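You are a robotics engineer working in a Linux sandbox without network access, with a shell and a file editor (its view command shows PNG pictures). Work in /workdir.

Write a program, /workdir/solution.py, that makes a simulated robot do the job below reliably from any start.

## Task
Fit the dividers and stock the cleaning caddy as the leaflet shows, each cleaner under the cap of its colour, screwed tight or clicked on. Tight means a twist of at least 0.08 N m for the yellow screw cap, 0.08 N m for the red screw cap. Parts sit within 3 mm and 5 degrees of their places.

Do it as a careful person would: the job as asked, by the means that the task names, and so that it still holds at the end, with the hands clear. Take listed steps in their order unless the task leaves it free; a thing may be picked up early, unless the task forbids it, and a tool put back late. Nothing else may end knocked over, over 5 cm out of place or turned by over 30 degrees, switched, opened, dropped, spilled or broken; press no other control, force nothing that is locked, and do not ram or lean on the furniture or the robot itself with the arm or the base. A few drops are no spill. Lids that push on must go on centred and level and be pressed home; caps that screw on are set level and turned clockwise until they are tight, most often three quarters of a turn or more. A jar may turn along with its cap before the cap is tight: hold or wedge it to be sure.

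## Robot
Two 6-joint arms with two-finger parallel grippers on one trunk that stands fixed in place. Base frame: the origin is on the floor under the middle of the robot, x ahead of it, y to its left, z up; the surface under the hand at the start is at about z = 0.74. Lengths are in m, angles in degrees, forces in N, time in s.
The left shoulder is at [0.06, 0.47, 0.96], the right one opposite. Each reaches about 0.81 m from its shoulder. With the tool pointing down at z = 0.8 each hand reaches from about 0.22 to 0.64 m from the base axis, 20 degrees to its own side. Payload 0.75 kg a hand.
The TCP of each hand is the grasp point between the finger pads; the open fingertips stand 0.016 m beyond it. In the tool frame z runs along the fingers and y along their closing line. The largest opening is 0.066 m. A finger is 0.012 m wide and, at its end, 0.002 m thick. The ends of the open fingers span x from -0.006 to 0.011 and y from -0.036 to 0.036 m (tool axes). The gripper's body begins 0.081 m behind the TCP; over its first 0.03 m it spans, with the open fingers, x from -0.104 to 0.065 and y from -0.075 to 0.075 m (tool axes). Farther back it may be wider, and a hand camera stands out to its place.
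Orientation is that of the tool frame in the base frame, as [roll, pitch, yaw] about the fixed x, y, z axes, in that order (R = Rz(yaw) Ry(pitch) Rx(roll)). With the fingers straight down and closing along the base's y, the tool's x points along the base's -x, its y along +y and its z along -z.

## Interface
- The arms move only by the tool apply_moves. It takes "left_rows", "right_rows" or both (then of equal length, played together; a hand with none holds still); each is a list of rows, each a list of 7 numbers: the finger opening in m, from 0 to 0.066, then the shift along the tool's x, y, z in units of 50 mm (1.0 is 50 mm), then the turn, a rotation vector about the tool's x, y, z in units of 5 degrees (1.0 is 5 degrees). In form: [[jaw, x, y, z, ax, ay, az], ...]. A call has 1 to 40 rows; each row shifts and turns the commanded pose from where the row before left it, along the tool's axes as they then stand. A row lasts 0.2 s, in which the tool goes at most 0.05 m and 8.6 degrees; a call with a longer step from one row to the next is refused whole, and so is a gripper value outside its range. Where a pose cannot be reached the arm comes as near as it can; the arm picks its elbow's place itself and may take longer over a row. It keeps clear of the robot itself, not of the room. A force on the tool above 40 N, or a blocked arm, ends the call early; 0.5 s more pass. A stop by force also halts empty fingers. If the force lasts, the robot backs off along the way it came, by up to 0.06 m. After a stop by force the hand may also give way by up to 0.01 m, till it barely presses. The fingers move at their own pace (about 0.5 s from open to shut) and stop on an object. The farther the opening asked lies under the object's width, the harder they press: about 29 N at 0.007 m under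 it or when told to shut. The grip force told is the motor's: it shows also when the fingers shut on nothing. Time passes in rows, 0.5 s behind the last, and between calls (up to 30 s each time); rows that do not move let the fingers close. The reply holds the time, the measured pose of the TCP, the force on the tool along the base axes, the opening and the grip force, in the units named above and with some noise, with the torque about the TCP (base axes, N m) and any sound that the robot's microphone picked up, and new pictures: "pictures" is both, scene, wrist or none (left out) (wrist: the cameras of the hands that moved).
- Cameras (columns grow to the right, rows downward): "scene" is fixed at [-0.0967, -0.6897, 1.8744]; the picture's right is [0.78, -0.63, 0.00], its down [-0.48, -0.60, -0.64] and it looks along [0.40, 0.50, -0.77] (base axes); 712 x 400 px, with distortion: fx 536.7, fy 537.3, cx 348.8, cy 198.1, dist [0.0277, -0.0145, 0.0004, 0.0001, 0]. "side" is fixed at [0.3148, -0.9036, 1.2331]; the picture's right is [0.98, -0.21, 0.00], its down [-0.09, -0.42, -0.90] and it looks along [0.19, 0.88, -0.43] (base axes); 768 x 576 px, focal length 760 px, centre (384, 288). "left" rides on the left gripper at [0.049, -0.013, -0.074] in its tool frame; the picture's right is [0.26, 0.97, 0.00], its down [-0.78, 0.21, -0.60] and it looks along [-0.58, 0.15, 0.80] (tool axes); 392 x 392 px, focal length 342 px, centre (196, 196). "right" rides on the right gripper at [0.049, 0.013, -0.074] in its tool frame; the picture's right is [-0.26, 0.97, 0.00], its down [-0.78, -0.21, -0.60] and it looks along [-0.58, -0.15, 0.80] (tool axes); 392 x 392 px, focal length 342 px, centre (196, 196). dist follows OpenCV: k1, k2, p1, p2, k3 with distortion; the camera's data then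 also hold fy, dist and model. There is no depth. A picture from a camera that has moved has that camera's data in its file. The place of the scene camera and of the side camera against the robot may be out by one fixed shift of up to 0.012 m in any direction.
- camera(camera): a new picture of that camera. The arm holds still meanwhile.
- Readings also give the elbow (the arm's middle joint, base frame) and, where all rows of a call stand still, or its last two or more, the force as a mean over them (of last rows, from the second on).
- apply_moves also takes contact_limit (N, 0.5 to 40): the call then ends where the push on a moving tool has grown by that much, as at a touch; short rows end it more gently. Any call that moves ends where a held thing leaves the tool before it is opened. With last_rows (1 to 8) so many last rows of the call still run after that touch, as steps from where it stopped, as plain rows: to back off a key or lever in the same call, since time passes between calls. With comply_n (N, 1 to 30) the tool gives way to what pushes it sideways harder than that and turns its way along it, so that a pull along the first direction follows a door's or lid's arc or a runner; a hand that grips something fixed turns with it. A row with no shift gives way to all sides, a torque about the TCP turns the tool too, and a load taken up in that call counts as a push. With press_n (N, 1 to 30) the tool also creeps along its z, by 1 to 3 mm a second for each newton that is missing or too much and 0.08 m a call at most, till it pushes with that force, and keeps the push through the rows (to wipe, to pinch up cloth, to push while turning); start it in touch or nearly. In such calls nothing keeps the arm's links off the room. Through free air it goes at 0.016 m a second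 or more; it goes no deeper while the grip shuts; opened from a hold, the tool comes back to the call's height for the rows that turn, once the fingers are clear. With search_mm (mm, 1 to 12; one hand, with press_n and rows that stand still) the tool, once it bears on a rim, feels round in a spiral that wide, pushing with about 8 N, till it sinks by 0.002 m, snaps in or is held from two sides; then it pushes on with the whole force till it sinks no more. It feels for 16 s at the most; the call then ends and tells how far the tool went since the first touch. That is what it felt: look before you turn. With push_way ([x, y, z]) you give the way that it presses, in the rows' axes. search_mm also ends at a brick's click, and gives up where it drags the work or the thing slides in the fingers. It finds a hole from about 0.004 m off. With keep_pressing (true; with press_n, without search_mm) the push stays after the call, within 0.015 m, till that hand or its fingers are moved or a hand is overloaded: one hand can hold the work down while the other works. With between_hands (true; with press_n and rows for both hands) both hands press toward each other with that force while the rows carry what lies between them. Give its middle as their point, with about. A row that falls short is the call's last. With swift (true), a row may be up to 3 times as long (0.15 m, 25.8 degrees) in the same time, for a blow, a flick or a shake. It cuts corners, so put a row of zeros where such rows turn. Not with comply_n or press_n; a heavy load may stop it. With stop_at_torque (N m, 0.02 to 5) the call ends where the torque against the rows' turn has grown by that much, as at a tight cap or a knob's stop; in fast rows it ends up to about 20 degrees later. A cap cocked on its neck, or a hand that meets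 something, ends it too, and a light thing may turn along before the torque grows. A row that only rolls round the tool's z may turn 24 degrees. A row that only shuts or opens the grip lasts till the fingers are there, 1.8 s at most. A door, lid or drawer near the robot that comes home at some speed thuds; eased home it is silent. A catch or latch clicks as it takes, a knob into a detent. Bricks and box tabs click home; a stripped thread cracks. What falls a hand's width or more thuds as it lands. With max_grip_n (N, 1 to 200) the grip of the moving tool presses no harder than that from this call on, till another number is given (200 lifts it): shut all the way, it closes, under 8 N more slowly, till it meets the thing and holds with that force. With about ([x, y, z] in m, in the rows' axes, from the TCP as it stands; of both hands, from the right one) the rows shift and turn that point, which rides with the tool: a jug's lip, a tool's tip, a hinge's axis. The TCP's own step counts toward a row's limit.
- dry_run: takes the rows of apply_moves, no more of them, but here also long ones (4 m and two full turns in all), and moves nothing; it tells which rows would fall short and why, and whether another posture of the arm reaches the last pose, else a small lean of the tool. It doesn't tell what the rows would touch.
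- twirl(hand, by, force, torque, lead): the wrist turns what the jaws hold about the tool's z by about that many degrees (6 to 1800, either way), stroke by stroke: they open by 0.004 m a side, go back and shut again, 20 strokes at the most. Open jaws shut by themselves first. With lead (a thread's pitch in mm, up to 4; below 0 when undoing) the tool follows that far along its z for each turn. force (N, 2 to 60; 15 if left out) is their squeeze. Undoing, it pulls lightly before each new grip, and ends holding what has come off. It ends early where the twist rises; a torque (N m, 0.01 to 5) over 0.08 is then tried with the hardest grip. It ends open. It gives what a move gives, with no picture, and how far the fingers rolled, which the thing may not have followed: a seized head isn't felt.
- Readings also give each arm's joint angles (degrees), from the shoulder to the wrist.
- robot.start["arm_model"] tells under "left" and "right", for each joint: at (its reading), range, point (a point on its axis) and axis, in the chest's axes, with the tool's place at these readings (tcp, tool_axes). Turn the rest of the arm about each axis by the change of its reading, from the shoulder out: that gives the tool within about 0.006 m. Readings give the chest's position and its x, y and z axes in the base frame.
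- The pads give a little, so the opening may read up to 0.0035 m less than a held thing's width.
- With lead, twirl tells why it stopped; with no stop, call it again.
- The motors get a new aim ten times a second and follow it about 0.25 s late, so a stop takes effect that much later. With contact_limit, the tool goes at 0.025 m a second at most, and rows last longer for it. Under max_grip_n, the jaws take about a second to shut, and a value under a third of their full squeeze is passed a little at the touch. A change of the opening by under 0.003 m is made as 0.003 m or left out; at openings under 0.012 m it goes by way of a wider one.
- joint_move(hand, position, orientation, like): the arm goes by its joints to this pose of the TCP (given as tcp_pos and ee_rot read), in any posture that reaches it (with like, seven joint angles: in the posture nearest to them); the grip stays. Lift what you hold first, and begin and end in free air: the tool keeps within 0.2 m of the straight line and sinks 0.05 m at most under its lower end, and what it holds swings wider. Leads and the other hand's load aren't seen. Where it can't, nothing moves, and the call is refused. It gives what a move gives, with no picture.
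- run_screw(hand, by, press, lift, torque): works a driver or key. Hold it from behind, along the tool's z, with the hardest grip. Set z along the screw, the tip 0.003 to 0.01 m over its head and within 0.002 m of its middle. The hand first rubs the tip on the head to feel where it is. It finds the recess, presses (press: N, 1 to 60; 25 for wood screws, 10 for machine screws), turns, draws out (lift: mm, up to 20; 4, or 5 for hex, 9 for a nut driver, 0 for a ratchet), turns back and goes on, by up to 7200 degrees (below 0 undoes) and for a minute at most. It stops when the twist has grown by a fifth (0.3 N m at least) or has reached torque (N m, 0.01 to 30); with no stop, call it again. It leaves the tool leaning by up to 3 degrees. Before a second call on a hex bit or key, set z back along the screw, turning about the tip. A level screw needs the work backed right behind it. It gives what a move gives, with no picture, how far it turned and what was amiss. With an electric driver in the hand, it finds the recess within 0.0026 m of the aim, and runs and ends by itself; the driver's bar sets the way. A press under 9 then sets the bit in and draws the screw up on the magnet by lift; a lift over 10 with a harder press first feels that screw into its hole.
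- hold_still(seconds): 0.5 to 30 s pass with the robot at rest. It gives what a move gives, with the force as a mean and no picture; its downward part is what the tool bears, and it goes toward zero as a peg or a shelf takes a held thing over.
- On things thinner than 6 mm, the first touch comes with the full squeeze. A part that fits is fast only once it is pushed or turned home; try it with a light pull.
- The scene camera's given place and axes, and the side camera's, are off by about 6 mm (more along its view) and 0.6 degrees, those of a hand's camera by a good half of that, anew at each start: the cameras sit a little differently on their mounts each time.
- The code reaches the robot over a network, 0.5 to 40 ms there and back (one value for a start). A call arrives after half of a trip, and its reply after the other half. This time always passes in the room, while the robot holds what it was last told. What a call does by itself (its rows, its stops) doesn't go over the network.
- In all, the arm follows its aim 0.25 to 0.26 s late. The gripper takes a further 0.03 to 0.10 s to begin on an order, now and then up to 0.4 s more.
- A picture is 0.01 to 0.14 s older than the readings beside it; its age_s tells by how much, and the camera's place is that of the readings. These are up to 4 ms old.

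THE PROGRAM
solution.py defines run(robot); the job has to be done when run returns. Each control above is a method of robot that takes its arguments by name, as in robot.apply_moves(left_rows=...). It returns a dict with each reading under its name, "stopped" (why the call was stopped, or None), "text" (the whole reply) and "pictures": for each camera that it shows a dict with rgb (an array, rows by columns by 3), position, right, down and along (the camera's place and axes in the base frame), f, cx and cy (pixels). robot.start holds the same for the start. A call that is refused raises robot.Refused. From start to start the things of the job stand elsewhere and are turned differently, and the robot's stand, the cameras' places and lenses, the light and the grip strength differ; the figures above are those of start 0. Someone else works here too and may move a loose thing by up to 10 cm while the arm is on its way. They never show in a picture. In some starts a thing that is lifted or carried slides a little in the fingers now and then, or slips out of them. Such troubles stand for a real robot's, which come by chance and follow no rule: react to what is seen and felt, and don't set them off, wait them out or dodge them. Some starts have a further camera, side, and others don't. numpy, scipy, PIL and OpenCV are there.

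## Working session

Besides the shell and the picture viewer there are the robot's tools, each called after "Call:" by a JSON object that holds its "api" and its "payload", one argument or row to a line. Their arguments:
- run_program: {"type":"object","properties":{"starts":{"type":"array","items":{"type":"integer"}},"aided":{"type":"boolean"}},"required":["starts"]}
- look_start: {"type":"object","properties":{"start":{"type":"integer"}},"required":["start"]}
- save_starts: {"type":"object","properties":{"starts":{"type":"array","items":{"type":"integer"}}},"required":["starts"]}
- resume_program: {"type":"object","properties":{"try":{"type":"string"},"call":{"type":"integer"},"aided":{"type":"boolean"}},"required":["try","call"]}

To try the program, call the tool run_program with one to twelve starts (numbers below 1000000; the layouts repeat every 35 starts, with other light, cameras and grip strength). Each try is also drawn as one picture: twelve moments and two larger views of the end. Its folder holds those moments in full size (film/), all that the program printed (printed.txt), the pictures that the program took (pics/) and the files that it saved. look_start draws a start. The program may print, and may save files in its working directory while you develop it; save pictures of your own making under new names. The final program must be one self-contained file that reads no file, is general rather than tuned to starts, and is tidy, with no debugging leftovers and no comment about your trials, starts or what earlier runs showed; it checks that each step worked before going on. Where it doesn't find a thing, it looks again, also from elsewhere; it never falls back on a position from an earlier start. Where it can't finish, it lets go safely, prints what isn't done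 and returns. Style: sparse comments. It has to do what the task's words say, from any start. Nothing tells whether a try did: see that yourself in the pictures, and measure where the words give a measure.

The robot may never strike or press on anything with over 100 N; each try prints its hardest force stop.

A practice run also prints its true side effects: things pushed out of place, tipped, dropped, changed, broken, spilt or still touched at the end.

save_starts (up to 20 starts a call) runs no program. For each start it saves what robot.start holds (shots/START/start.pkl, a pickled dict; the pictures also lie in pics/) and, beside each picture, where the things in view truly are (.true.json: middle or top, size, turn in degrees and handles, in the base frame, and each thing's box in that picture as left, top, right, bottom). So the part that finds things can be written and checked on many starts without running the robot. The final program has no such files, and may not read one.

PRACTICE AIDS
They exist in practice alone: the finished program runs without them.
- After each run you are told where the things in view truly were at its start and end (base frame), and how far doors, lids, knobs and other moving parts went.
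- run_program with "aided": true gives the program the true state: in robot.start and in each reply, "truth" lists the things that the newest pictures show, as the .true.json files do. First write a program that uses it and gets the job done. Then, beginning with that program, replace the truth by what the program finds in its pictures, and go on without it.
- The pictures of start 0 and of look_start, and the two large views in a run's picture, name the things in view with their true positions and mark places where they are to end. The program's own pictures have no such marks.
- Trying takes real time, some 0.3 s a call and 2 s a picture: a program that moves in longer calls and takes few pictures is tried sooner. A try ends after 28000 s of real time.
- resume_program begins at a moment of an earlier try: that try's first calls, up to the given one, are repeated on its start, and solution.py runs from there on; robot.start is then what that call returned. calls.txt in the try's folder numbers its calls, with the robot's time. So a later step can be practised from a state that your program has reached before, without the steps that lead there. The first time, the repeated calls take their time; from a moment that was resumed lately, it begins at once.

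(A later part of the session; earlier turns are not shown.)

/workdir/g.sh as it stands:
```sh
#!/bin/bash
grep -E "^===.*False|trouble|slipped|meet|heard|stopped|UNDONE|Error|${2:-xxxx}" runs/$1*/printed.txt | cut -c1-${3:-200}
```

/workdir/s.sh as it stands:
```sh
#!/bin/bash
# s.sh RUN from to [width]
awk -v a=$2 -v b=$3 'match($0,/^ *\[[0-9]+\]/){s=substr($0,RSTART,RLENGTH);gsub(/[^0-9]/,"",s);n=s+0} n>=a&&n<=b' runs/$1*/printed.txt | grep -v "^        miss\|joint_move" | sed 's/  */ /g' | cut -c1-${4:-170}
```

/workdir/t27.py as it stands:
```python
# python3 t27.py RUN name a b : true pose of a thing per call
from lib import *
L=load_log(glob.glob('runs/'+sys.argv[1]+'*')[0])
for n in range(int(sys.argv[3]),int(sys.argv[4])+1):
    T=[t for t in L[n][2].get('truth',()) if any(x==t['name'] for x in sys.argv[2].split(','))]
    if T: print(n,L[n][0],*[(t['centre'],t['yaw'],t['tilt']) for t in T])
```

Call:
{"api": "run_program", "payload": {
  "starts": [50,46],
  "aided": true
}}

```text
start 50: the program ran to its end; ended at 1612 s after 1308 calls; force stops 0; side effects: none; picture: runs/030_start50/film.png
truly, at the start (base frame, m): cleaning caddy middle [0.454, -0.174, 0.771], turned -19.0 degrees; long divider middle [0.668, 0.12, 0.772], turned -90.0 degrees; short divider middle [0.628, 0.12, 0.772], turned -90.0 degrees; short divider middle [0.588, 0.12, 0.772], turned -90.0 degrees; yellow bottle middle [0.492, -0.505, 0.8], turned -90.0 degrees; blue can middle [0.492, -0.345, 0.807], turned -90.0 degrees; orange can middle [0.588, -0.425, 0.807], turned -90.0 degrees; green shaker middle [0.588, -0.505, 0.792], turned -90.0 degrees; purple shaker middle [0.588, -0.345, 0.792], turned -90.0 degrees; red bottle middle [0.492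, -0.425, 0.8], turned -90.0 degrees; yellow screw cap middle [0.457, 0.134, 0.753], turned 105.0 degrees; blue spray cap middle [0.526, 0.042, 0.76], turned -90.0 degrees; orange spray cap middle [0.464, 0.278, 0.756], turned 134.0 degrees; green shaker lid middle [0.526, 0.12, 0.751], turned -90.0 degrees; purple shaker lid middle [0.448, 0.042, 0.751], turned -90.0 degrees; red screw cap middle [0.526, 0.198, 0.753], turned -90.0 degrees
truly, at the end (base frame, m): cleaning caddy middle [0.292, 0.016, 0.771], turned -94.0 degrees; long divider middle [0.292, 0.016, 0.772], turned -94.0 degrees; short divider middle [0.29, -0.018, 0.772], turned 176.0 degrees; short divider middle [0.294, 0.05, 0.772], turned 176.0 degrees; yellow bottle middle [0.33, 0.084, 0.8], turned -94.0 degrees; blue can middle [0.326, 0.015, 0.807], turned -105.0 degrees; orange can middle [0.321, -0.055, 0.807], turned -88.0 degrees; green shaker middle [0.262, 0.088, 0.792], turned -90.0 degrees; purple shaker middle [0.257, 0.019, 0.792], turned -90.0 degrees; red bottle middle [0.253, -0.051, 0.8], turned -94.0 degrees; yellow screw cap middle [0.33, 0.084, 0.852], turned 132.0 degrees; blue spray cap middle [0.326, 0.015, 0.86], turned -105.0 degrees; orange spray cap middle [0.321, -0.055, 0.86], turned 132.0 degrees; green shaker lid middle [0.262, 0.088, 0.838], turned -89.0 degrees; purple shaker lid middle [0.257, 0.019, 0.838], turned -85.0 degrees; red screw cap middle [0.253, -0.051, 0.852], turned 18.0 degrees
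:0.98 blue_cap:0.93 purple_cap:0.97 red_cap:1.00 orange_cap:0.97 yellow_bot:0.77 red_bottle:0.87 caddy:0.82 blue_can:0.91 orange_can:0.78
[1299] 1603s 9  l [0.2873, 0.3384, 1.0031] w0.0661 g0.1 F[3.1, -2.2, 0.4]  
[1300] 1605s 6  r [0.2785, -0.1025, 0.9757] w0.0658 g0.0 F[-2.9, -3.5, -1.2]  
   [1301] right sees orange_cap:0.90 blue_cap:1.00 purple_cap:0.97 yellow_cap:0.94 green_cap:0.93 red_bottle:0.93 yellow_bot:0.65 caddy:0.70 blue_can:0.62 purple_sha:1.00 long_divid:0.71
[1302] 1608s 9  r [0.2181, -0.0358, 0.979] w0.0658 g0.0 F[-1.0, -4.1, -0.7]  
   [1303] right sees purple_cap:0.93 orange_cap:0.95 blue_cap:0.95 green_cap:1.00 yellow_cap:0.95 red_bottle:0.82 yellow_bot:1.00 long_divid:0.69 short_divi:0.60 caddy:0.61 orange_can:0.68
   END off yellow bottle [ -0.39   1.34   0.62  -0.17  -0.16  -0.65]
   END off blue can [  0.19   1.45   0.24  -0.21  -0.63   0.00]
   END off orange can [ -1.68   1.12  -0.04  -0.02  -0.06   0.00]
   END off green shaker [ -0.06   0.30  -0.01  -0.04  -0.03  -0.00]
   END off purple shaker [ -0.67   1.44   0.08   0.01   0.01   0.00]
   END off red bottle [ -0.55   0.59   0.91  -0.04   0.07  -0.54]
=== inspect caddy True call 1303 t 1608.0
[1304] 1609s 1  l [0.2912, 0.3385, 1.0004] w0.0661 g0.1 F[-2.5, 1.3, -1.5]  
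[1305] 1612s 8  r [0.289, -0.3317, 1.0015] w0.0658 g0.1 F[3.3, 2.1, 1.3]  
JUDGE caddy [0.292, 0.016, 0.771] -94.0 est [  0.31   0.01   0.77] -93.27363174841183
JUDGE  long divider       [  0.00   0.00  32.00] yaw 0 tilt 0 foot 4
JUDGE  short divider      [ 34.06   0.38  32.00] yaw -90 tilt 0 foot 4
JUDGE  short divider      [-34.06  -0.38  32.00] yaw -90 tilt 0 foot 4
JUDGE  yellow bottle      [-70.49  33.16  60.00] yaw 0 tilt 0 foot 4
JUDGE  blue can           [ -1.37  33.99  67.00] yaw -11 tilt 0 foot 4
JUDGE  orange can         [ 68.80  33.88  67.00] yaw 6 tilt 0 foot 4
JUDGE  green shaker       [-69.73 -34.95  52.00] yaw 4 tilt 0 foot 4
JUDGE  purple shaker      [ -0.55 -35.12  52.00] yaw 4 tilt 0 foot 4
JUDGE  red bottle         [ 69.56 -34.23  60.00] yaw 0 tilt 0 foot 4
JUDGE  yellow screw cap   [-70.49  33.16 112.00] yaw -134 tilt 0 foot 102
JUDGE  blue spray cap     [ -1.37  33.99 120.00] yaw -11 tilt 0 foot 104
JUDGE  orange spray cap   [ 68.80  33.88 120.00] yaw -134 tilt 0 foot 104
JUDGE  green shaker lid   [-69.73 -34.95  98.00] yaw 5 tilt 0 foot 90
JUDGE  purple shaker lid  [ -0.55 -35.12  98.00] yaw 9 tilt 0 foot 90
JUDGE  red screw cap      [ 69.56 -34.23 112.00] yaw 112 tilt 0 foot 102
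UNDONE []

start 46: the program ran to its end; ended at 1111 s after 727 calls; force stops 0; side effects: none; picture: runs/030_start46/film.png
truly, at the start (base frame, m): cleaning caddy middle [0.55, -0.137, 0.771], turned -14.0 degrees; long divider middle [0.718, 0.17, 0.772], turned -90.0 degrees; short divider middle [0.678, 0.17, 0.772], turned -90.0 degrees; short divider middle [0.638, 0.17, 0.772], turned -90.0 degrees; yellow bottle middle [0.542, -0.455, 0.8], turned -90.0 degrees; blue can middle [0.542, -0.295, 0.807], turned -90.0 degrees; orange can middle [0.638, -0.375, 0.807], turned -90.0 degrees; green shaker middle [0.638, -0.455, 0.792], turned -90.0 degrees; purple shaker middle [0.638, -0.295, 0.792], turned -90.0 degrees; red bottle middle [0.542, -0.375, 0.8], turned -90.0 degrees; yellow screw cap middle [0.498, 0.17, 0.753], turned -90.0 degrees; blue spray cap middle [0.576, 0.092, 0.76], turned -90.0 degrees; orange spray cap middle [0.508, 0.341, 0.756], turned -108.0 degrees; green shaker lid middle [0.576, 0.17, 0.751], turned -90.0 degrees; purple shaker lid middle [0.498, 0.092, 0.751], turned -90.0 degrees; red screw cap middle [0.576, 0.248, 0.753], turned -90.0 degrees
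truly, at the end (base frame, m): cleaning caddy middle [0.302, 0.015, 0.771], turned -94.0 degrees; long divider middle [0.303, 0.015, 0.772], turned -94.0 degrees; short divider middle [0.3, -0.02, 0.772], turned 176.0 degrees; short divider middle [0.304, 0.048, 0.772], turned 176.0 degrees; yellow bottle middle [0.34, 0.083, 0.8], turned -93.0 degrees; blue can middle [0.336, 0.013, 0.807], turned -90.0 degrees; orange can middle [0.332, -0.056, 0.807], turned -91.0 degrees; green shaker middle [0.273, 0.086, 0.792], turned -92.0 degrees; purple shaker middle [0.269, 0.017, 0.792], turned -90.0 degrees; red bottle middle [0.265, -0.053, 0.8], turned -93.0 degrees; yellow screw cap middle [0.34, 0.083, 0.852], turned -62.0 degrees; blue spray cap middle [0.336, 0.013, 0.86], turned -85.0 degrees; orange spray cap middle [0.332, -0.056, 0.86], turned -139.0 degrees; green shaker lid middle [0.273, 0.086, 0.838], turned -85.0 degrees; purple shaker lid middle [0.269, 0.017, 0.838], turned -98.0 degrees; red screw cap middle [0.265, -0.053, 0.852], turned -5.0 degrees

   [717] left sees yellow_cap:1.00 green_cap:0.98 blue_cap:0.95 purple_cap:0.91 red_cap:1.00 orange_cap:1.00 yellow_bot:0.84 red_bottle:0.92 caddy:0.89 blue_can:0.70
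[718] 1102s 9  l [0.2972, 0.3409, 1.0026] w0.0659 g0.0 F[3.0, -1.9, 1.0]  
[719] 1104s 6  r [0.2696, -0.0939, 0.9797] w0.0659 g0.0 F[-2.0, -4.0, -1.9]  
   [720] right sees orange_cap:0.94 blue_cap:1.00 purple_cap:0.91 yellow_cap:1.00 green_cap:0.96 red_bottle:0.96 yellow_bot:0.77 caddy:0.82 purple_sha:0.71 long_divid:0.87 orange_can:0.29
[721] 1107s 9  r [0.2042, -0.0187, 0.9829] w0.0659 g0.1 F[-2.1, -4.0, -1.3]  
   [722] right sees purple_cap:0.93 orange_cap:0.94 blue_cap:0.97 green_cap:1.00 yellow_cap:1.00 red_bottle:0.85 yellow_bot:1.00 orange_can:0.89 long_divid:0.62 caddy:0.55
   END off yellow bottle [  0.03   0.84   0.73  -0.22  -0.32   1.27]
   END off blue can [ -0.32   0.54   0.09   0.10  -0.36  -0.00]
   END off orange can [ -0.45   1.09   0.03  -0.11   0.10   0.00]
   END off green shaker [  0.60   0.38  -0.04  -0.15   0.04   0.00]
   END off purple shaker [  0.66   0.70   0.14  -0.05  -0.08  -0.00]
   END off red bottle [  1.38   0.12   0.58   0.00   0.13   0.76]
=== inspect caddy True call 722 t 1107.0
[723] 1108s 1  l [0.3002, 0.3422, 0.9989] w0.0659 g0.1 F[-3.2, 0.1, -1.5]  
[724] 1110s 8  r [0.3021, -0.319, 1.0063] w0.0659 g0.1 F[3.1, 1.5, 1.0]  
JUDGE caddy [0.302, 0.015, 0.771] -94.0 est [  0.30   0.01   0.77] -94.5611835165679
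JUDGE  long divider       [ -0.07   1.00  32.00] yaw 0 tilt 0 foot 4
JUDGE  short divider      [ 35.05   0.45  32.00] yaw -90 tilt 0 foot 4
JUDGE  short divider      [-33.06  -0.31  32.00] yaw -90 tilt 0 foot 4
JUDGE  yellow bottle      [-70.49  33.16  60.00] yaw 1 tilt 0 foot 4
JUDGE  blue can           [ -0.38  34.06  67.00] yaw 4 tilt 0 foot 4
JUDGE  orange can         [ 68.73  34.88  67.00] yaw 3 tilt 0 foot 4
JUDGE  green shaker       [-68.80 -33.88  52.00] yaw 2 tilt 0 foot 4
JUDGE  purple shaker      [  0.31 -33.06  52.00] yaw 4 tilt 0 foot 4
JUDGE  red bottle         [ 70.42 -32.17  60.00] yaw 1 tilt 0 foot 4
JUDGE  yellow screw cap   [-70.49  33.16 112.00] yaw 32 tilt 0 foot 102
JUDGE  blue spray cap     [ -0.38  34.06 120.00] yaw 9 tilt 0 foot 104
JUDGE  orange spray cap   [ 68.73  34.88 120.00] yaw -45 tilt 0 foot 104
JUDGE  green shaker lid   [-68.80 -33.88  98.00] yaw 9 tilt 0 foot 90
JUDGE  purple shaker lid  [  0.31 -33.06  98.00] yaw -4 tilt 0 foot 90
JUDGE  red screw cap      [ 70.42 -32.17 112.00] yaw 89 tilt 0 foot 102
UNDONE []
```

```bash
cd /workdir; for r in 030_start50 030_start46; do echo "#### $r"; ./g.sh $r "^===" 150 | grep -v "heard: snap"; done
```

```text
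#### 030_start50
=== prepare caddy True call 14 t 17.7
=== fetch_caddy caddy True call 32 t 45.2
=== fit_divider long divider True call 64 t 84.7
=== fit_divider short divider 1 True call 99 t 123.6
=== fit_divider short divider 2 True call 133 t 158.6
trouble: the caddy is not seen where it should be
=== stock yellow bottle True call 203 t 243.0
=== stock blue can True call 231 t 279.6
=== stock orange can True call 258 t 314.8
=== stock green shaker True call 294 t 359.0
=== stock purple shaker True call 320 t 393.8
=== stock red bottle True call 348 t 433.8
=== screw_on yellow cap True call 400 t 601.5
=== centre yellow bottle True call 449 t 649.2
=== click_on blue cap True call 482 t 685.4
trouble: the blue can is not in the middle of its cell
trouble: the blue can is not in the middle of its cell
trouble: the blue can is not in the middle of its cell
trouble: the blue can is not in the middle of its cell
trouble: the blue can is not in the middle of its cell
=== centre blue can True call 1053 t 1219.7
trouble: the orange can is not seen where it should be
=== click_on orange cap True call 1104 t 1272.7
=== centre orange can True call 1126 t 1296.0
=== click_on green cap True call 1159 t 1333.0
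=== centre green shaker True call 1159 t 1333.0
=== click_on purple cap True call 1192 t 1372.8
=== centre purple shaker True call 1192 t 1372.8
=== screw_on red cap True call 1244 t 1538.3
=== centre red bottle True call 1260 t 1556.5
=== inspect caddy True call 1303 t 1608.0
UNDONE []
#### 030_start46
=== prepare caddy True call 12 t 7.5
=== fetch_caddy caddy True call 50 t 68.1
=== fit_divider long divider True call 97 t 127.7
=== fit_divider short divider 1 True call 126 t 161.2
=== fit_divider short divider 2 True call 167 t 215.8
[179] 244s 18  r [0.3186, -0.0259, 0.8851] w0.0518 g32.2 F[-3.4, -4.3, -3.3] stopped in row 8 (right hand): the arm was blocked; the commanded pose is
trouble: stopped on the way: stopped in row 8 (right hand): the arm was blocked; the commanded pose is now the measured one
=== stock yellow bottle True call 229 t 294.2
=== stock blue can True call 253 t 326.6
=== stock orange can True call 282 t 367.7
=== stock green shaker True call 305 t 401.4
=== stock purple shaker True call 329 t 433.8
=== stock red bottle True call 357 t 472.4
=== screw_on yellow cap True call 409 t 638.8
=== centre yellow bottle True call 426 t 660.2
=== click_on blue cap True call 462 t 702.2
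=== centre blue can True call 517 t 755.8
=== click_on orange cap True call 549 t 793.7
=== centre orange can True call 565 t 809.6
=== click_on green cap True call 596 t 843.5
=== centre green shaker True call 596 t 843.5
=== click_on purple cap True call 630 t 881.3
=== centre purple shaker True call 646 t 896.1
=== screw_on red cap True call 697 t 1075.9
=== centre red bottle True call 713 t 1094.1
=== inspect caddy True call 722 t 1107.0
UNDONE []
```

```bash
cd /workdir && ./s.sh 030_start46 168 200 190; python3 t27.py 030_start46 "yellow bottle,cleaning caddy" 172 184
```

```text
[168] 220s 12 r [0.545, -0.4585, 0.8929] w0.0655 g0.0 F[-4.7, 1.2, 0.4] 
 [169] right sees purple_cap:0.76 blue_cap:0.87 yellow_bot:0.99 red_bottle:0.98 caddy:1.00 green_shak:0.92 orange_can:0.92 blue_can:0.90 purple_sha:1.00
[170] 221s 2 r [0.5437, -0.458, 0.8782] w0.0655 g0.1 F[0.3, -0.4, 2.0] 
[171] 223s 7 r [0.5439, -0.4576, 0.8275] w0.0655 g0.0 F[0.4, -0.4, 1.1] 
[172] 224s 1 r [0.544, -0.4575, 0.8272] w0.0518 g33.1 F[0.7, -0.7, 6.3] 
[173] 225s 3 r [0.5428, -0.4578, 0.8544] w0.0518 g32.5 F[0.7, 0.1, -6.2] 
[174] 230s 11 l [0.3263, 0.3113, 0.9278] w0.0659 g0.1 F[3.0, -0.9, -0.2] 
 post az 93 dip 33 dist 0.33
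[175] 237s 32 r [0.3319, 0.1161, 0.9073] w0.0518 g32.8 F[1.8, 0.2, -1.6] 
 [176] left sees yellow_cap:1.00 purple_cap:1.00 yellow_bot:0.86 caddy:0.87 short_divi:0.93
 [177] right sees yellow_cap:1.00 yellow_bot:0.60
[178] 242s 10 l [0.299, 0.3417, 0.9984] w0.0659 g0.1 F[-3.1, 1.4, -1.4] 
[179] 244s 18 r [0.3186, -0.0259, 0.8851] w0.0518 g32.2 F[-3.4, -4.3, -3.3] stopped in row 8 (right hand): the arm was blocked; the commanded pose is now the measured one ['stopped in row 8 
trouble: stopped on the way: stopped in row 8 (right hand): the arm was blocked; the commanded pose is now the measured one
 TRUE yellow bottle [0.323, -0.034, 0.856] yaw=-110.0 tilt=1 foot_top_z=[0.8, 0.913]
 TRUE yellow screw cap [0.48, 0.162, 0.753] yaw=-84.0 tilt=0 foot_top_z=[0.744, 0.763]
[181] 245s 1 l [0.2992, 0.3421, 0.9983] w0.0659 g0.1 F[-0.3, 0.4, -0.3] 
[182] 246s 2 l [0.296, 0.3438, 1.0306] w0.0659 g0.1 F[0.1, 0.1, -2.3] 
[184] 247s 1 l [0.2956, 0.3438, 1.0308] w0.0659 g0.1 F[-0.2, -0.6, -0.1] 
[185] 248s 3 r [0.3181, -0.0208, 0.9173] w0.0518 g32.6 F[0.0, 1.1, -5.2] 
[187] 251s 6 l [0.4502, 0.2098, 1.0235] w0.0659 g0.1 F[-4.8, 3.0, -2.5] 
 [188] left sees yellow_cap:0.72 red_cap:0.97 orange_cap:1.00 green_cap:0.95 purple_cap:0.93 blue_cap:0.89 blue_can:0.73 caddy:0.23
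[189] 255s 13 r [0.3011, -0.3195, 1.0001] w0.0518 g32.6 F[4.4, 2.3, -1.9] 
[190] 256s 7 l [0.37, 0.1068, 0.996] w0.0659 g0.0 F[3.5, -4.4, 0.4] 
 refit caddy 0.12 -> 0.73 [ 0.25 -1.81 -1.40 0.02 -2.03 2.62]
 [191] left sees yellow_cap:1.00 purple_cap:0.95 blue_cap:1.00 green_cap:0.97 caddy:0.73
[192] 260s 6 l [0.2177, 0.2245, 0.9084] w0.0659 g0.0 F[0.8, -2.8, 0.2] 
 post az 138 dip 32 dist 0.29
[193] 264s 18 r [0.3327, 0.1108, 0.8976] w0.0518 g32.2 F[-4.7, -7.2, -4.1] 
 refit yellow bottle 0.18 -> 0.77 [ 11.52 -1.35 -11.97 8.51 6.64 8.34]
 [194] left sees purple_cap:0.75 blue_cap:1.00 yellow_bot:0.77 caddy:0.53 short_divi:0.93
 [195] right sees yellow_cap:1.00 yellow_bot:0.56
[196] 268s 6 l [0.2998, 0.3413, 0.9967] w0.0659 g0.0 F[-2.4, 2.0, -1.5] 
[197] 272s 14 l [0.434, 0.2613, 0.9229] w0.0659 g0.1 F[-4.2, 1.3, 0.4] 
 post az 61 dip 32 dist 0.32
[198] 273s 3 r [0.3325, 0.0894, 0.8973] w0.0518 g32.7 F[-4.5, -7.5, -3.2] 
 [199] left sees yellow_cap:1.00 purple_cap:1.00 yellow_bot:0.97 caddy:0.97
 [200] right sees yellow_cap:1.00 orange_cap:1.00 caddy:0.89 yellow_bot:0.54
 off [ 0.16 -1.79 -3.79 1.59 -0.53 -0.16]
172 apply_moves ([0.304, 0.04, 0.771], -89.0, 0) ([0.541, -0.455, 0.8], -90.0, 0)
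173 apply_moves ([0.304, 0.04, 0.771], -89.0, 0) ([0.54, -0.456, 0.827], -90.0, 0)
174 apply_moves ([0.304, 0.04, 0.771], -89.0, 0) ([0.54, -0.456, 0.827], -90.0, 0)
175 apply_moves ([0.304, 0.04, 0.771], -89.0, 0) ([0.337, 0.109, 0.875], -89.0, 1)
176 camera ([0.304, 0.04, 0.771], -89.0, 0) ([0.337, 0.109, 0.875], -89.0, 1)
177 camera ([0.304, 0.04, 0.771], -89.0, 0) ([0.337, 0.109, 0.873], -89.0, 1)
178 apply_moves ([0.304, 0.04, 0.771], -89.0, 0) ([0.337, 0.109, 0.873], -89.0, 1)
179 apply_moves ([0.301, 0.017, 0.771], -93.0, 0) ([0.323, -0.035, 0.857], -110.0, 1)
180 camera ([0.301, 0.017, 0.771], -93.0, 0) ([0.323, -0.034, 0.856], -110.0, 1)
181 apply_moves ([0.301, 0.017, 0.771], -93.0, 0) ([0.322, -0.033, 0.856], -110.0, 1)
182 apply_moves ([0.301, 0.017, 0.771], -93.0, 0) ([0.322, -0.033, 0.856], -110.0, 1)
183 joint_move ([0.301, 0.017, 0.771], -93.0, 0) ([0.322, -0.033, 0.856], -110.0, 1)
184 apply_moves ([0.301, 0.017, 0.771], -93.0, 0) ([0.322, -0.033, 0.856], -110.0, 1)
```

```bash
cd /workdir && ./s.sh 030_start50 133 166 190; python3 t27.py 030_start50 "yellow bottle,cleaning caddy" 139 160 | grep -v camera
```

```text
 [133] right sees purple_cap:0.94 caddy:0.83 short_divi:0.99 long_divid:0.93 short_divi:0.82
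 END off [ -0.81 0.08 -0.31 0.04 -0.11 0.29]
=== fit_divider short divider 2 True call 133 t 158.6
grip yellow bottle [ 0.00 0.00 75.00] cost 39 [179.97 19.94 -90.53]
[134] 163s 12 r [0.4948, -0.4998, 0.8923] w0.0655 g0.1 F[-4.0, 0.9, -0.1] 
 [135] right sees yellow_bot:0.98 red_bottle:0.91 green_shak:0.94 orange_can:0.91 blue_can:0.88 purple_sha:0.98
[136] 164s 2 r [0.4923, -0.5005, 0.8779] w0.0655 g0.1 F[0.6, 0.3, 0.8] 
[137] 166s 7 r [0.4931, -0.5002, 0.8274] w0.0655 g0.0 F[0.4, -0.5, 1.9] 
[138] 167s 1 r [0.4933, -0.5004, 0.827] w0.0522 g33.1 F[1.5, -1.2, 10.0] 
[139] 168s 3 r [0.4935, -0.5007, 0.8558] w0.0518 g32.9 F[-0.5, 0.1, -5.8] 
[140] 173s 11 l [0.3281, 0.2952, 0.9242] w0.0658 g0.0 F[3.8, -1.2, -0.6] 
 post az 93 dip 32 dist 0.33
[141] 181s 33 r [0.3486, 0.0892, 0.8949] w0.0518 g32.5 F[0.3, 0.1, -0.7] 
 [142] left sees yellow_cap:0.94 green_cap:1.00 purple_cap:1.00 yellow_bot:0.95 caddy:0.60 short_divi:0.94
 refit yellow bottle 0.36 -> 0.63 [ -1.47 -3.35 3.15 0.10 1.12 -1.04]
 [143] right sees yellow_cap:1.00 red_cap:1.00 caddy:0.79 yellow_bot:0.63
[144] 185s 6 l [0.2212, 0.2143, 0.896] w0.0658 g0.1 F[0.0, -0.5, 1.7] 
 post az 138 dip 31 dist 0.29
[145] 185s 1 r [0.3454, 0.0904, 0.9021] w0.0518 g33.2 F[-5.0, -7.8, -4.2] 
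 [146] left sees yellow_cap:1.00 yellow_bot:0.81 long_divid:0.86 short_divi:0.87 caddy:0.23
 [147] right sees yellow_cap:1.00 red_cap:1.00 yellow_bot:0.58
 off [ 1.55 -2.11 1.98 -0.14 0.46 -0.20]
[148] 188s 6 r [0.3486, 0.1067, 0.882] w0.0528 g33.2 F[-1.5, -2.4, 30.9] 
 refit yellow bottle 0.31 -> 0.81 [ -3.67 6.62 4.79 -4.14 -2.57 -1.15]
 [149] left sees yellow_cap:1.00 short_divi:0.75 long_divid:0.72 short_divi:0.73 yellow_bot:0.81 caddy:0.34
 [150] right sees yellow_cap:0.96 red_cap:1.00 yellow_bot:0.47
 off [ 12.78 10.17 50.54 -0.66 -5.69 -0.27]
[151] 190s 7 r [0.3534, 0.0934, 0.826] w0.0522 g32.7 F[1.2, -0.1, 16.7] 
[152] 192s 5 r [0.351, 0.0937, 0.8257] w0.0522 g33.2 F[0.9, -0.5, 14.9] 
[153] 194s 5 r [0.3497, 0.0945, 0.826] w0.0522 g32.4 F[1.6, -0.6, 13.9] 
 [154] left sees yellow_cap:1.00 yellow_bot:0.82 caddy:0.29
 [155] right sees yellow_cap:0.88 short_divi:0.71 yellow_bot:0.52
 off [ 2.52 -2.00 -4.45 -0.44 0.50 0.99]
[156] 195s 2 r [0.3495, 0.0951, 0.8253] w0.0522 g33.5 F[3.8, 1.6, 9.0] 
 down [ 3.11 -0.58 1.99 0.28 -0.24 -0.18]
[157] 196s 2 r [0.3483, 0.0935, 0.8265] w0.0522 g32.8 F[-0.9, -3.4, -2.0] 
 [158] left sees yellow_cap:1.00 yellow_bot:0.88 caddy:0.24
 [159] right sees yellow_cap:0.95 short_divi:0.75 yellow_bot:0.57
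 off [ 1.31 -5.27 -3.15 -2.03 0.33 0.67]
[160] 198s 2 r [0.3485, 0.0943, 0.8252] w0.0522 g33.3 F[5.4, 4.8, 4.5] 
[161] 200s 5 r [0.3471, 0.0947, 0.8252] w0.0522 g33.0 F[-3.5, -7.8, 9.0] 
[162] 201s 5 r [0.3468, 0.0953, 0.8253] w0.0522 g33.3 F[0.9, 0.0, 12.2] 
 [163] left sees yellow_cap:1.00 yellow_bot:0.81 caddy:0.21
 [164] right sees yellow_cap:0.82 yellow_bot:0.54
trouble: the caddy is not seen where it should be
 TRUE yellow bottle [0.341, 0.099, 0.8] yaw=-94.0 tilt=0 foot_top_z=[0.744, 0.856]
 TRUE yellow screw cap [0.445, 0.136, 0.753] yaw=106.0 tilt=0 foot_top_z=[0.744, 0.763]
[166] 203s 1 l [0.2217, 0.2146, 0.8957] w0.0658 g0.0 F[0.2, -0.7, 1.4] 
139 apply_moves ([0.299, 0.028, 0.771], -91.0, 0) ([0.492, -0.505, 0.829], -90.0, 0)
140 apply_moves ([0.299, 0.028, 0.771], -91.0, 0) ([0.492, -0.505, 0.829], -90.0, 0)
141 apply_moves ([0.299, 0.028, 0.771], -91.0, 0) ([0.343, 0.093, 0.866], -92.0, 1)
144 apply_moves ([0.299, 0.028, 0.771], -91.0, 0) ([0.343, 0.094, 0.865], -92.0, 1)
145 apply_moves ([0.299, 0.028, 0.771], -91.0, 0) ([0.339, 0.094, 0.873], -92.0, 1)
148 apply_moves ([0.301, 0.037, 0.773], -93.0, 2) ([0.344, 0.111, 0.856], -93.0, 6)
151 apply_moves ([0.314, 0.035, 0.771], -92.0, 0) ([0.347, 0.097, 0.8], -94.0, 0)
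152 apply_moves ([0.314, 0.034, 0.771], -92.0, 0) ([0.345, 0.098, 0.8], -93.0, 0)
153 apply_moves ([0.313, 0.034, 0.771], -92.0, 0) ([0.344, 0.098, 0.8], -93.0, 0)
156 apply_moves ([0.313, 0.034, 0.771], -92.0, 0) ([0.344, 0.099, 0.8], -94.0, 0)
157 apply_moves ([0.313, 0.034, 0.771], -92.0, 0) ([0.342, 0.097, 0.801], -93.0, 1)
160 apply_moves ([0.312, 0.034, 0.771], -92.0, 0) ([0.343, 0.098, 0.8], -94.0, 0)
```

```bash
cd /workdir && ls && wc -l src/*.py
```

```text
__pycache__
build.py
cal.py
calposes.pkl
cams.py
dev.py
devrun.py
dims.json
dry.py
ed.py
g.sh
kin.py
lib.py
models0.py
mont.py
ov.py
pics
rec.py
runs
s.sh
shadow.py
shots
solution.py
src
src_020
src_026
src_027
src_028
src_029
src_030
start0
t1.py
t10.py
t11.py
t12.py
t13.py
t14.py
t15.py
t16.py
t17.py
t18.py
t19.py
t2.py
t20.py
t21.py
t22.py
t23.py
t24.py
t25.py
t26.py
t27.py
t28.py
t3.py
t4.py
t5.py
t6.py
t7.py
t8.py
t9.py
top.py
truth.py
v
views.py
x1.py
x2.py
x3.py
   124 src/a_geom.py
    80 src/b_things.py
   235 src/c_pic.py
   106 src/d_belief.py
   147 src/e_arm.py
   281 src/f_scene.py
   249 src/g_body.py
   117 src/h_search.py
   171 src/i_handle.py
   126 src/j_place.py
   127 src/k_caps.py
   277 src/l_job.py
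  2040 total
```

```bash
cd /workdir && cat src/l_job.py
```

```text
BENCH = standing(0.3, 0.03, TABLE, -np.pi / 2)
ATTEMPTS = 6


class Job(Capping):
    """The leaflet's steps, each checked and tried again if need be."""

    tray_place = None

    def hand_for(self, thing):
        return self.left if thing in self.caps + self.dividers else self.right

    def at_bench(self, slack):
        off = gap(self.caddy.where(), BENCH)
        return self.caddy.parent is None and norm(off[:2]) < 0.012 * slack and abs(off[5]) < 6 * DEG * slack

    def fetch_caddy(self, caddy):
        """Bring the caddy to where both hands reach it upright, its label to the front."""
        arm, eye = self.right, self.left
        for _ in range(4):
            if self.at_bench(1):
                return
            if arm.held is None:
                turn = wrap(heading(BENCH) - heading(caddy.where()))
                places = [(200 * share, standing(*BENCH[:3, 3] + (0.05 * share, -0.1 * share, 0), heading(BENCH) - share * turn))
                          for share in (0, 0.3, 0.6, 1)]
                grip, caddy.seat = self.choose(arm, caddy, places, 0.03, 0.03)
                self.travel({eye: self.home(eye)})
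                self.pick(arm, caddy, grip, 0.03)
            place, routes = caddy.seat, []
            for x, y, lift in product((0.34, 0.38, 0.3), (-0.04, -0.09, 0.02), (0.03, 0.05)):
                vias = [standing(x, y, TABLE + lift, heading(T)) for T in (caddy.where(), place)] + [raised(place, lift)]
                path = self.route(arm, [self.holding(arm, T) for T in vias], STEADY)
                if path:
                    routes.append((min(0.01, *(self.clearance(arm, arm.reached(q)) for q in path)), path))
            if not routes:
                raise Trouble("the caddy has no way to go")
            print('   caddy room',max(r[0] for r in routes))  # dbg
            self.follow({arm: max(routes, key=lambda route: route[0])[1]})
            self.post(arm, caddy, caddy.centre(), [self.holding(arm, place), arm.where()])
            self.look(eye, [caddy])
            self.move(arm, self.holding(arm, raised(place, 0.008)), pace=SLOW)
            self.look(eye, [caddy])
            self.move(arm, self.holding(arm, place), pace=0.005, free=False)
            self.let_go(arm, None)
            self.stand(caddy, TABLE, spread(3, 0.2, 0.1, 2))
            self.watch(caddy)
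        raise Trouble("the caddy is not at the work place")

    def slide_tray(self, shift):
        """Slide the tray of dividers and caps, with the fingers astride its nearest divider."""
        arm, handle, load = self.left, self.dividers[2], self.loose(self.dividers + self.caps)
        grip, _ = self.choose(arm, handle, [], 0.03, 0.03)
        tool = frame(shift + 0.006 * shift / norm(shift)) @ self.reach_for(arm, handle, grip)
        arm.jaw = 0.012
        self.move(arm, self.leaned(arm, tool, tool[:3, 3]), pace=0.005, free=False)
        self.rack.pose = frame(shift) @ self.rack.pose
        for thing in load:
            thing.doubted = True
            if thing in self.dividers:
                thing.put(frame(shift) @ thing.pose, spread(6, 1, 2, 4))
        self.jaws(arm, 0.026)
        self.back_off(arm, 0.05)
        for thing in load:
            if thing.doubted:
                self.seek(arm, thing)

    def bring_in_reach(self, divider):
        """Draw the tray nearer for a divider that stands too far off, and slide it back before the last one."""
        last = self.dividers[2]
        for _ in range(3):
            outward = divider.centre() - self.left.shoulder
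            away = divider.where()[:3, 1] * (1, 1, 0) * np.sign(outward @ divider.where()[:3, 1])
            beyond, drawn = outward @ away - 0.6, (self.tray_place - last.centre()) @ away
            if divider is not last and beyond > 0.02:
                self.slide_tray(-beyond * away)
            elif divider is last and drawn > 0.035:
                self.slide_tray((drawn - 0.02) * away)
            else:
                return

    def lead_in(self, divider):
        """Dip one end into its guide, clear of the wall, and slide it up to the wall so that the other end clears."""
        end, seat = np.sign(inv(divider.pose)[0, 3]) or 1, self.caddy.where() @ divider.seat
        return [self.holding(self.left, seat @ frame((end * along * MM, 0, height * MM), about(1, end * dip * MM / divider.half[0])))
                for height, along, dip in ((72, -3.5, 6), (58, -3.5, 6), (58, 2, 6), (47, 2.5, 3))]

    def fit_divider(self, divider):
        arm = self.left
        if divider.origin is None:
            self.bring_in_reach(divider)
        if not self.seated(divider):
            self.take(arm, divider, 0.04, 0.078)
            self.bring(arm, 0.078)
            self.line_up(arm, 0.072, 1.8 * MM)
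            for height, way in ((0.042, self.lead_in(divider)), (0.022, ()), (0.004, ())):
                self.move(arm, *way, self.over(arm, height), pace=0.004, free=False)
                self.caddy.loosen(spread(2 if way else 1, 0, 0, 0.7))
                divider.slide(0.25)
                self.watch(divider)
                print('   off',self.off(divider,divider.seat)/U)  # dbg
                off = self.off(divider, divider.seat)
                if off[2] > height + 0.01 or norm(off[3:5]) > 3.5 * DEG:
                    raise Trouble(f"the {divider.name} does not go down")
            self.let_go(arm, self.caddy)
            divider.put(divider.seat, spread(1, 2.5, 1.2, 0.7), self.caddy)
            self.watch(divider)
            print('   END off',self.off(divider,divider.seat)/U)  # dbg
            if not self.seated(divider):
                raise Trouble(f"the {divider.name} is not down in its place")
        divider.put(divider.seat, spread(0.4, 0.3, 0.4, 0.2), self.caddy)
        divider.fast = True

    def seated(self, divider):
        """Its ends are hidden by the walls, which also hold them: what counts is its height and its face."""
        if divider.seat is None or divider.parent in self.arms:
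            return False
        off = gap(np.eye(4), inv(self.caddy.where() @ divider.seat) @ divider.where())
        return abs(off[0]) < 0.012 and abs(off[1]) < 4.5 * MM and off[2] < 4 * MM and norm(off[3:]) < 5 * DEG

    def off_cell(self, cleaner):
        return self.off(cleaner, self.seats(cleaner)[0][1])

    def in_cell(self, cleaner):
        off = self.off_cell(cleaner)
        return cleaner.parent not in self.arms and norm(off[:2]) < 0.015 and off[2] < 0.01

    def centred(self, cleaner, within=1.9 * MM):
        off = self.off_cell(cleaner)
        print('   END off',cleaner.name,off/U)  # dbg
        return self.in_cell(cleaner) and norm(off[:2]) < within and abs(off[5]) < within / MM * 1.5 * DEG

    def stock(self, cleaner):
        arm = self.right
        if not self.in_cell(cleaner):
            self.take(arm, cleaner, 0.03, 0.075)
            self.bring(arm, 0.075)
            self.watch(cleaner)
            self.bring(arm, 0.075)
            self.line_up(arm, 0.073, 3 * MM)
            self.move(arm, self.over(arm, 0.007), pace=0.012)
            self.caddy.loosen(spread(1, 0, 0, 0.5))
            self.set_down(arm)
        self.centred(cleaner)  # dbg
        if not self.in_cell(cleaner):
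            raise Trouble(f"the {cleaner.name} is not in its cell")
        cleaner.hand_to(self.caddy)

    def centre(self, cleaner):
        """Lift a closed cleaner a little by its cap, and stand it square in the middle of its cell."""
        for k in range(4):
            if self.centred(cleaner, (1.8 + 0.1 * k) * MM):
                return
            self.take(self.left, cleaner, 0.007, 0.007)
            self.bring(self.left, 0.007)
            self.set_down(self.left)
        raise Trouble(f"the {cleaner.name} is not in the middle of its cell")

    def inspect(self, caddy):
        """Measure the stocked caddy from four sides, and put right what the fingers have nudged."""
        closed = [cleaner for cleaner, cap in zip(self.cleaners, self.caps) if cap.fast]
        for _ in range(4):
            caddy.loosen(spread(1.5, 0, 0, 1))
            for cleaner in closed:
                cleaner.loosen(spread(2, 0, 0, 2))
            found = set()
            for arm, turn in product(self.arms, (35, -35)):
                target = carry(caddy.where(), (0.03 * arm.side, 0, 0.08))
                self.travel({arm: self.vantage(arm, target, self.bearing(arm, target) + turn * DEG, -10 * DEG, 0.27)})
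                found |= {thing for thing, share in self.look(arm, [caddy, *self.caps]).items() if share > GOOD_FIT}
            for thing in [caddy] + [self.cap_on(cleaner) for cleaner in closed]:
                if thing not in found:
                    raise Trouble(f"the {thing.name} is not seen where it should be")
            astray = [cleaner for cleaner in closed if not self.centred(cleaner, 2.1 * MM)]
            if not astray:
                return
            for cleaner in astray:
                self.centre(cleaner)
        raise Trouble("not every cleaner stays in the middle of its cell")

    def come_clear(self):
        """Let go of what has slipped or was missed, and raise both hands."""
        for arm in self.arms:
            if arm.held and arm.width < max(arm.gripped - 5 * MM, 0.8 * MM):
                lost, arm.held = arm.held, None
                print(f"the {lost.name} slipped out")
                lost.hand_to(None)
                self.stand(lost, TABLE if lost is self.caddy else TABLE + TRAY, spread(10, 2, 0.2, 10))
            if arm.held is None:
                self.jaws(arm, arm.width + 0.011)
            self.back_off(arm, 0.03 if arm.where()[2, 3] > 0.88 else 0.06)
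            if arm.held is None:
                self.jaws(arm, OPEN)

    def recover(self, thing, afresh):
        """Find the thing and its host again; afresh, a held thing is first put back for a new grip."""
        self.come_clear()
        for arm in self.arms if afresh else ():
            if arm.held:
                self.put_back(arm)
            self.belief.fade(arm.slots[:12], 1, ARM_ERRORS / 3)
        for lost in dict.fromkeys([self.caddy, self.host(thing), thing]):
            if not any(lost.rides_on(arm) for arm in self.arms) and not (lost.parent and self.cap_on(lost)):
                self.seek(self.hand_for(lost), lost)

    def attempt(self, step, thing):
        self.sides, self.failed = [], []
        for k in range(ATTEMPTS):
            try:
                if k:
                    self.recover(thing, afresh=k % 3 == 0)
                step(thing)
                return True
            except Trouble as trouble:
                print(f"trouble: {trouble}")
                tr(self,thing.name.split()[0])  # dbg
        return False

    def prepare(self, _):
        self.survey()
        for thing in self.things:
            if thing.pose is None:
                self.seek(self.hand_for(thing), thing)
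        self.find_label()
        self.tray_place = self.dividers[2].centre()

    def steps(self):
        """What to do, with what, how it is called, and whether the later steps depend on it."""
        yield self.prepare, self.caddy, "find the things", True
        yield self.fetch_caddy, self.caddy, "bring the caddy to the work place", True
        for divider in self.dividers:
            yield self.fit_divider, divider, f"fit the {divider.name}", True
        for cleaner in self.cleaners:
            yield self.stock, cleaner, f"stock the {cleaner.name}", True
        for cleaner, cap in zip(self.cleaners, self.caps):
            yield self.screw_on if cap.kind == "screw cap" else self.click_on, cap, f"close the {cleaner.name}", False
            if cap.fast:
                yield self.centre, cleaner, f"centre the {cleaner.name}", False
        yield self.inspect, self.caddy, "check the stocked caddy", False

    def empty_hands(self):
        self.come_clear()
        for arm in self.arms:
            try:
                if arm.held:
                    self.put_back(arm)
            except Trouble:
                down = arm.where()[:3, :3].T @ -UP * 0.1
                self.call("apply_moves", **{arm.name + "_rows": [[arm.jaw, *down.tolist(), 0, 0, 0]] * 40}, contact_limit=15)
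                arm.aim = arm.read
                self.release(arm, None)
                self.back_off(arm, 0.08)

    def work(self):
        """Go through the steps and take the hands away; returns what is left undone."""
        undone, stuck = [], False
        for step, thing, name, needed in self.steps():
            if stuck:
                undone.append(name)
            elif not self.attempt(step, thing):
                undone.append(name)
                try:
                    self.empty_hands()
                    stuck = needed
                except Trouble:
                    stuck = True
        for arm in self.arms:
            try:
                self.travel({arm: self.home(arm)})
            except Trouble:
                undone.append(f"take the {arm.name} hand away")
        return undone


def run(robot):
    undone = Job(robot).work()
    print("not done: " + "; ".join(undone) if undone else "the caddy is stocked")
```

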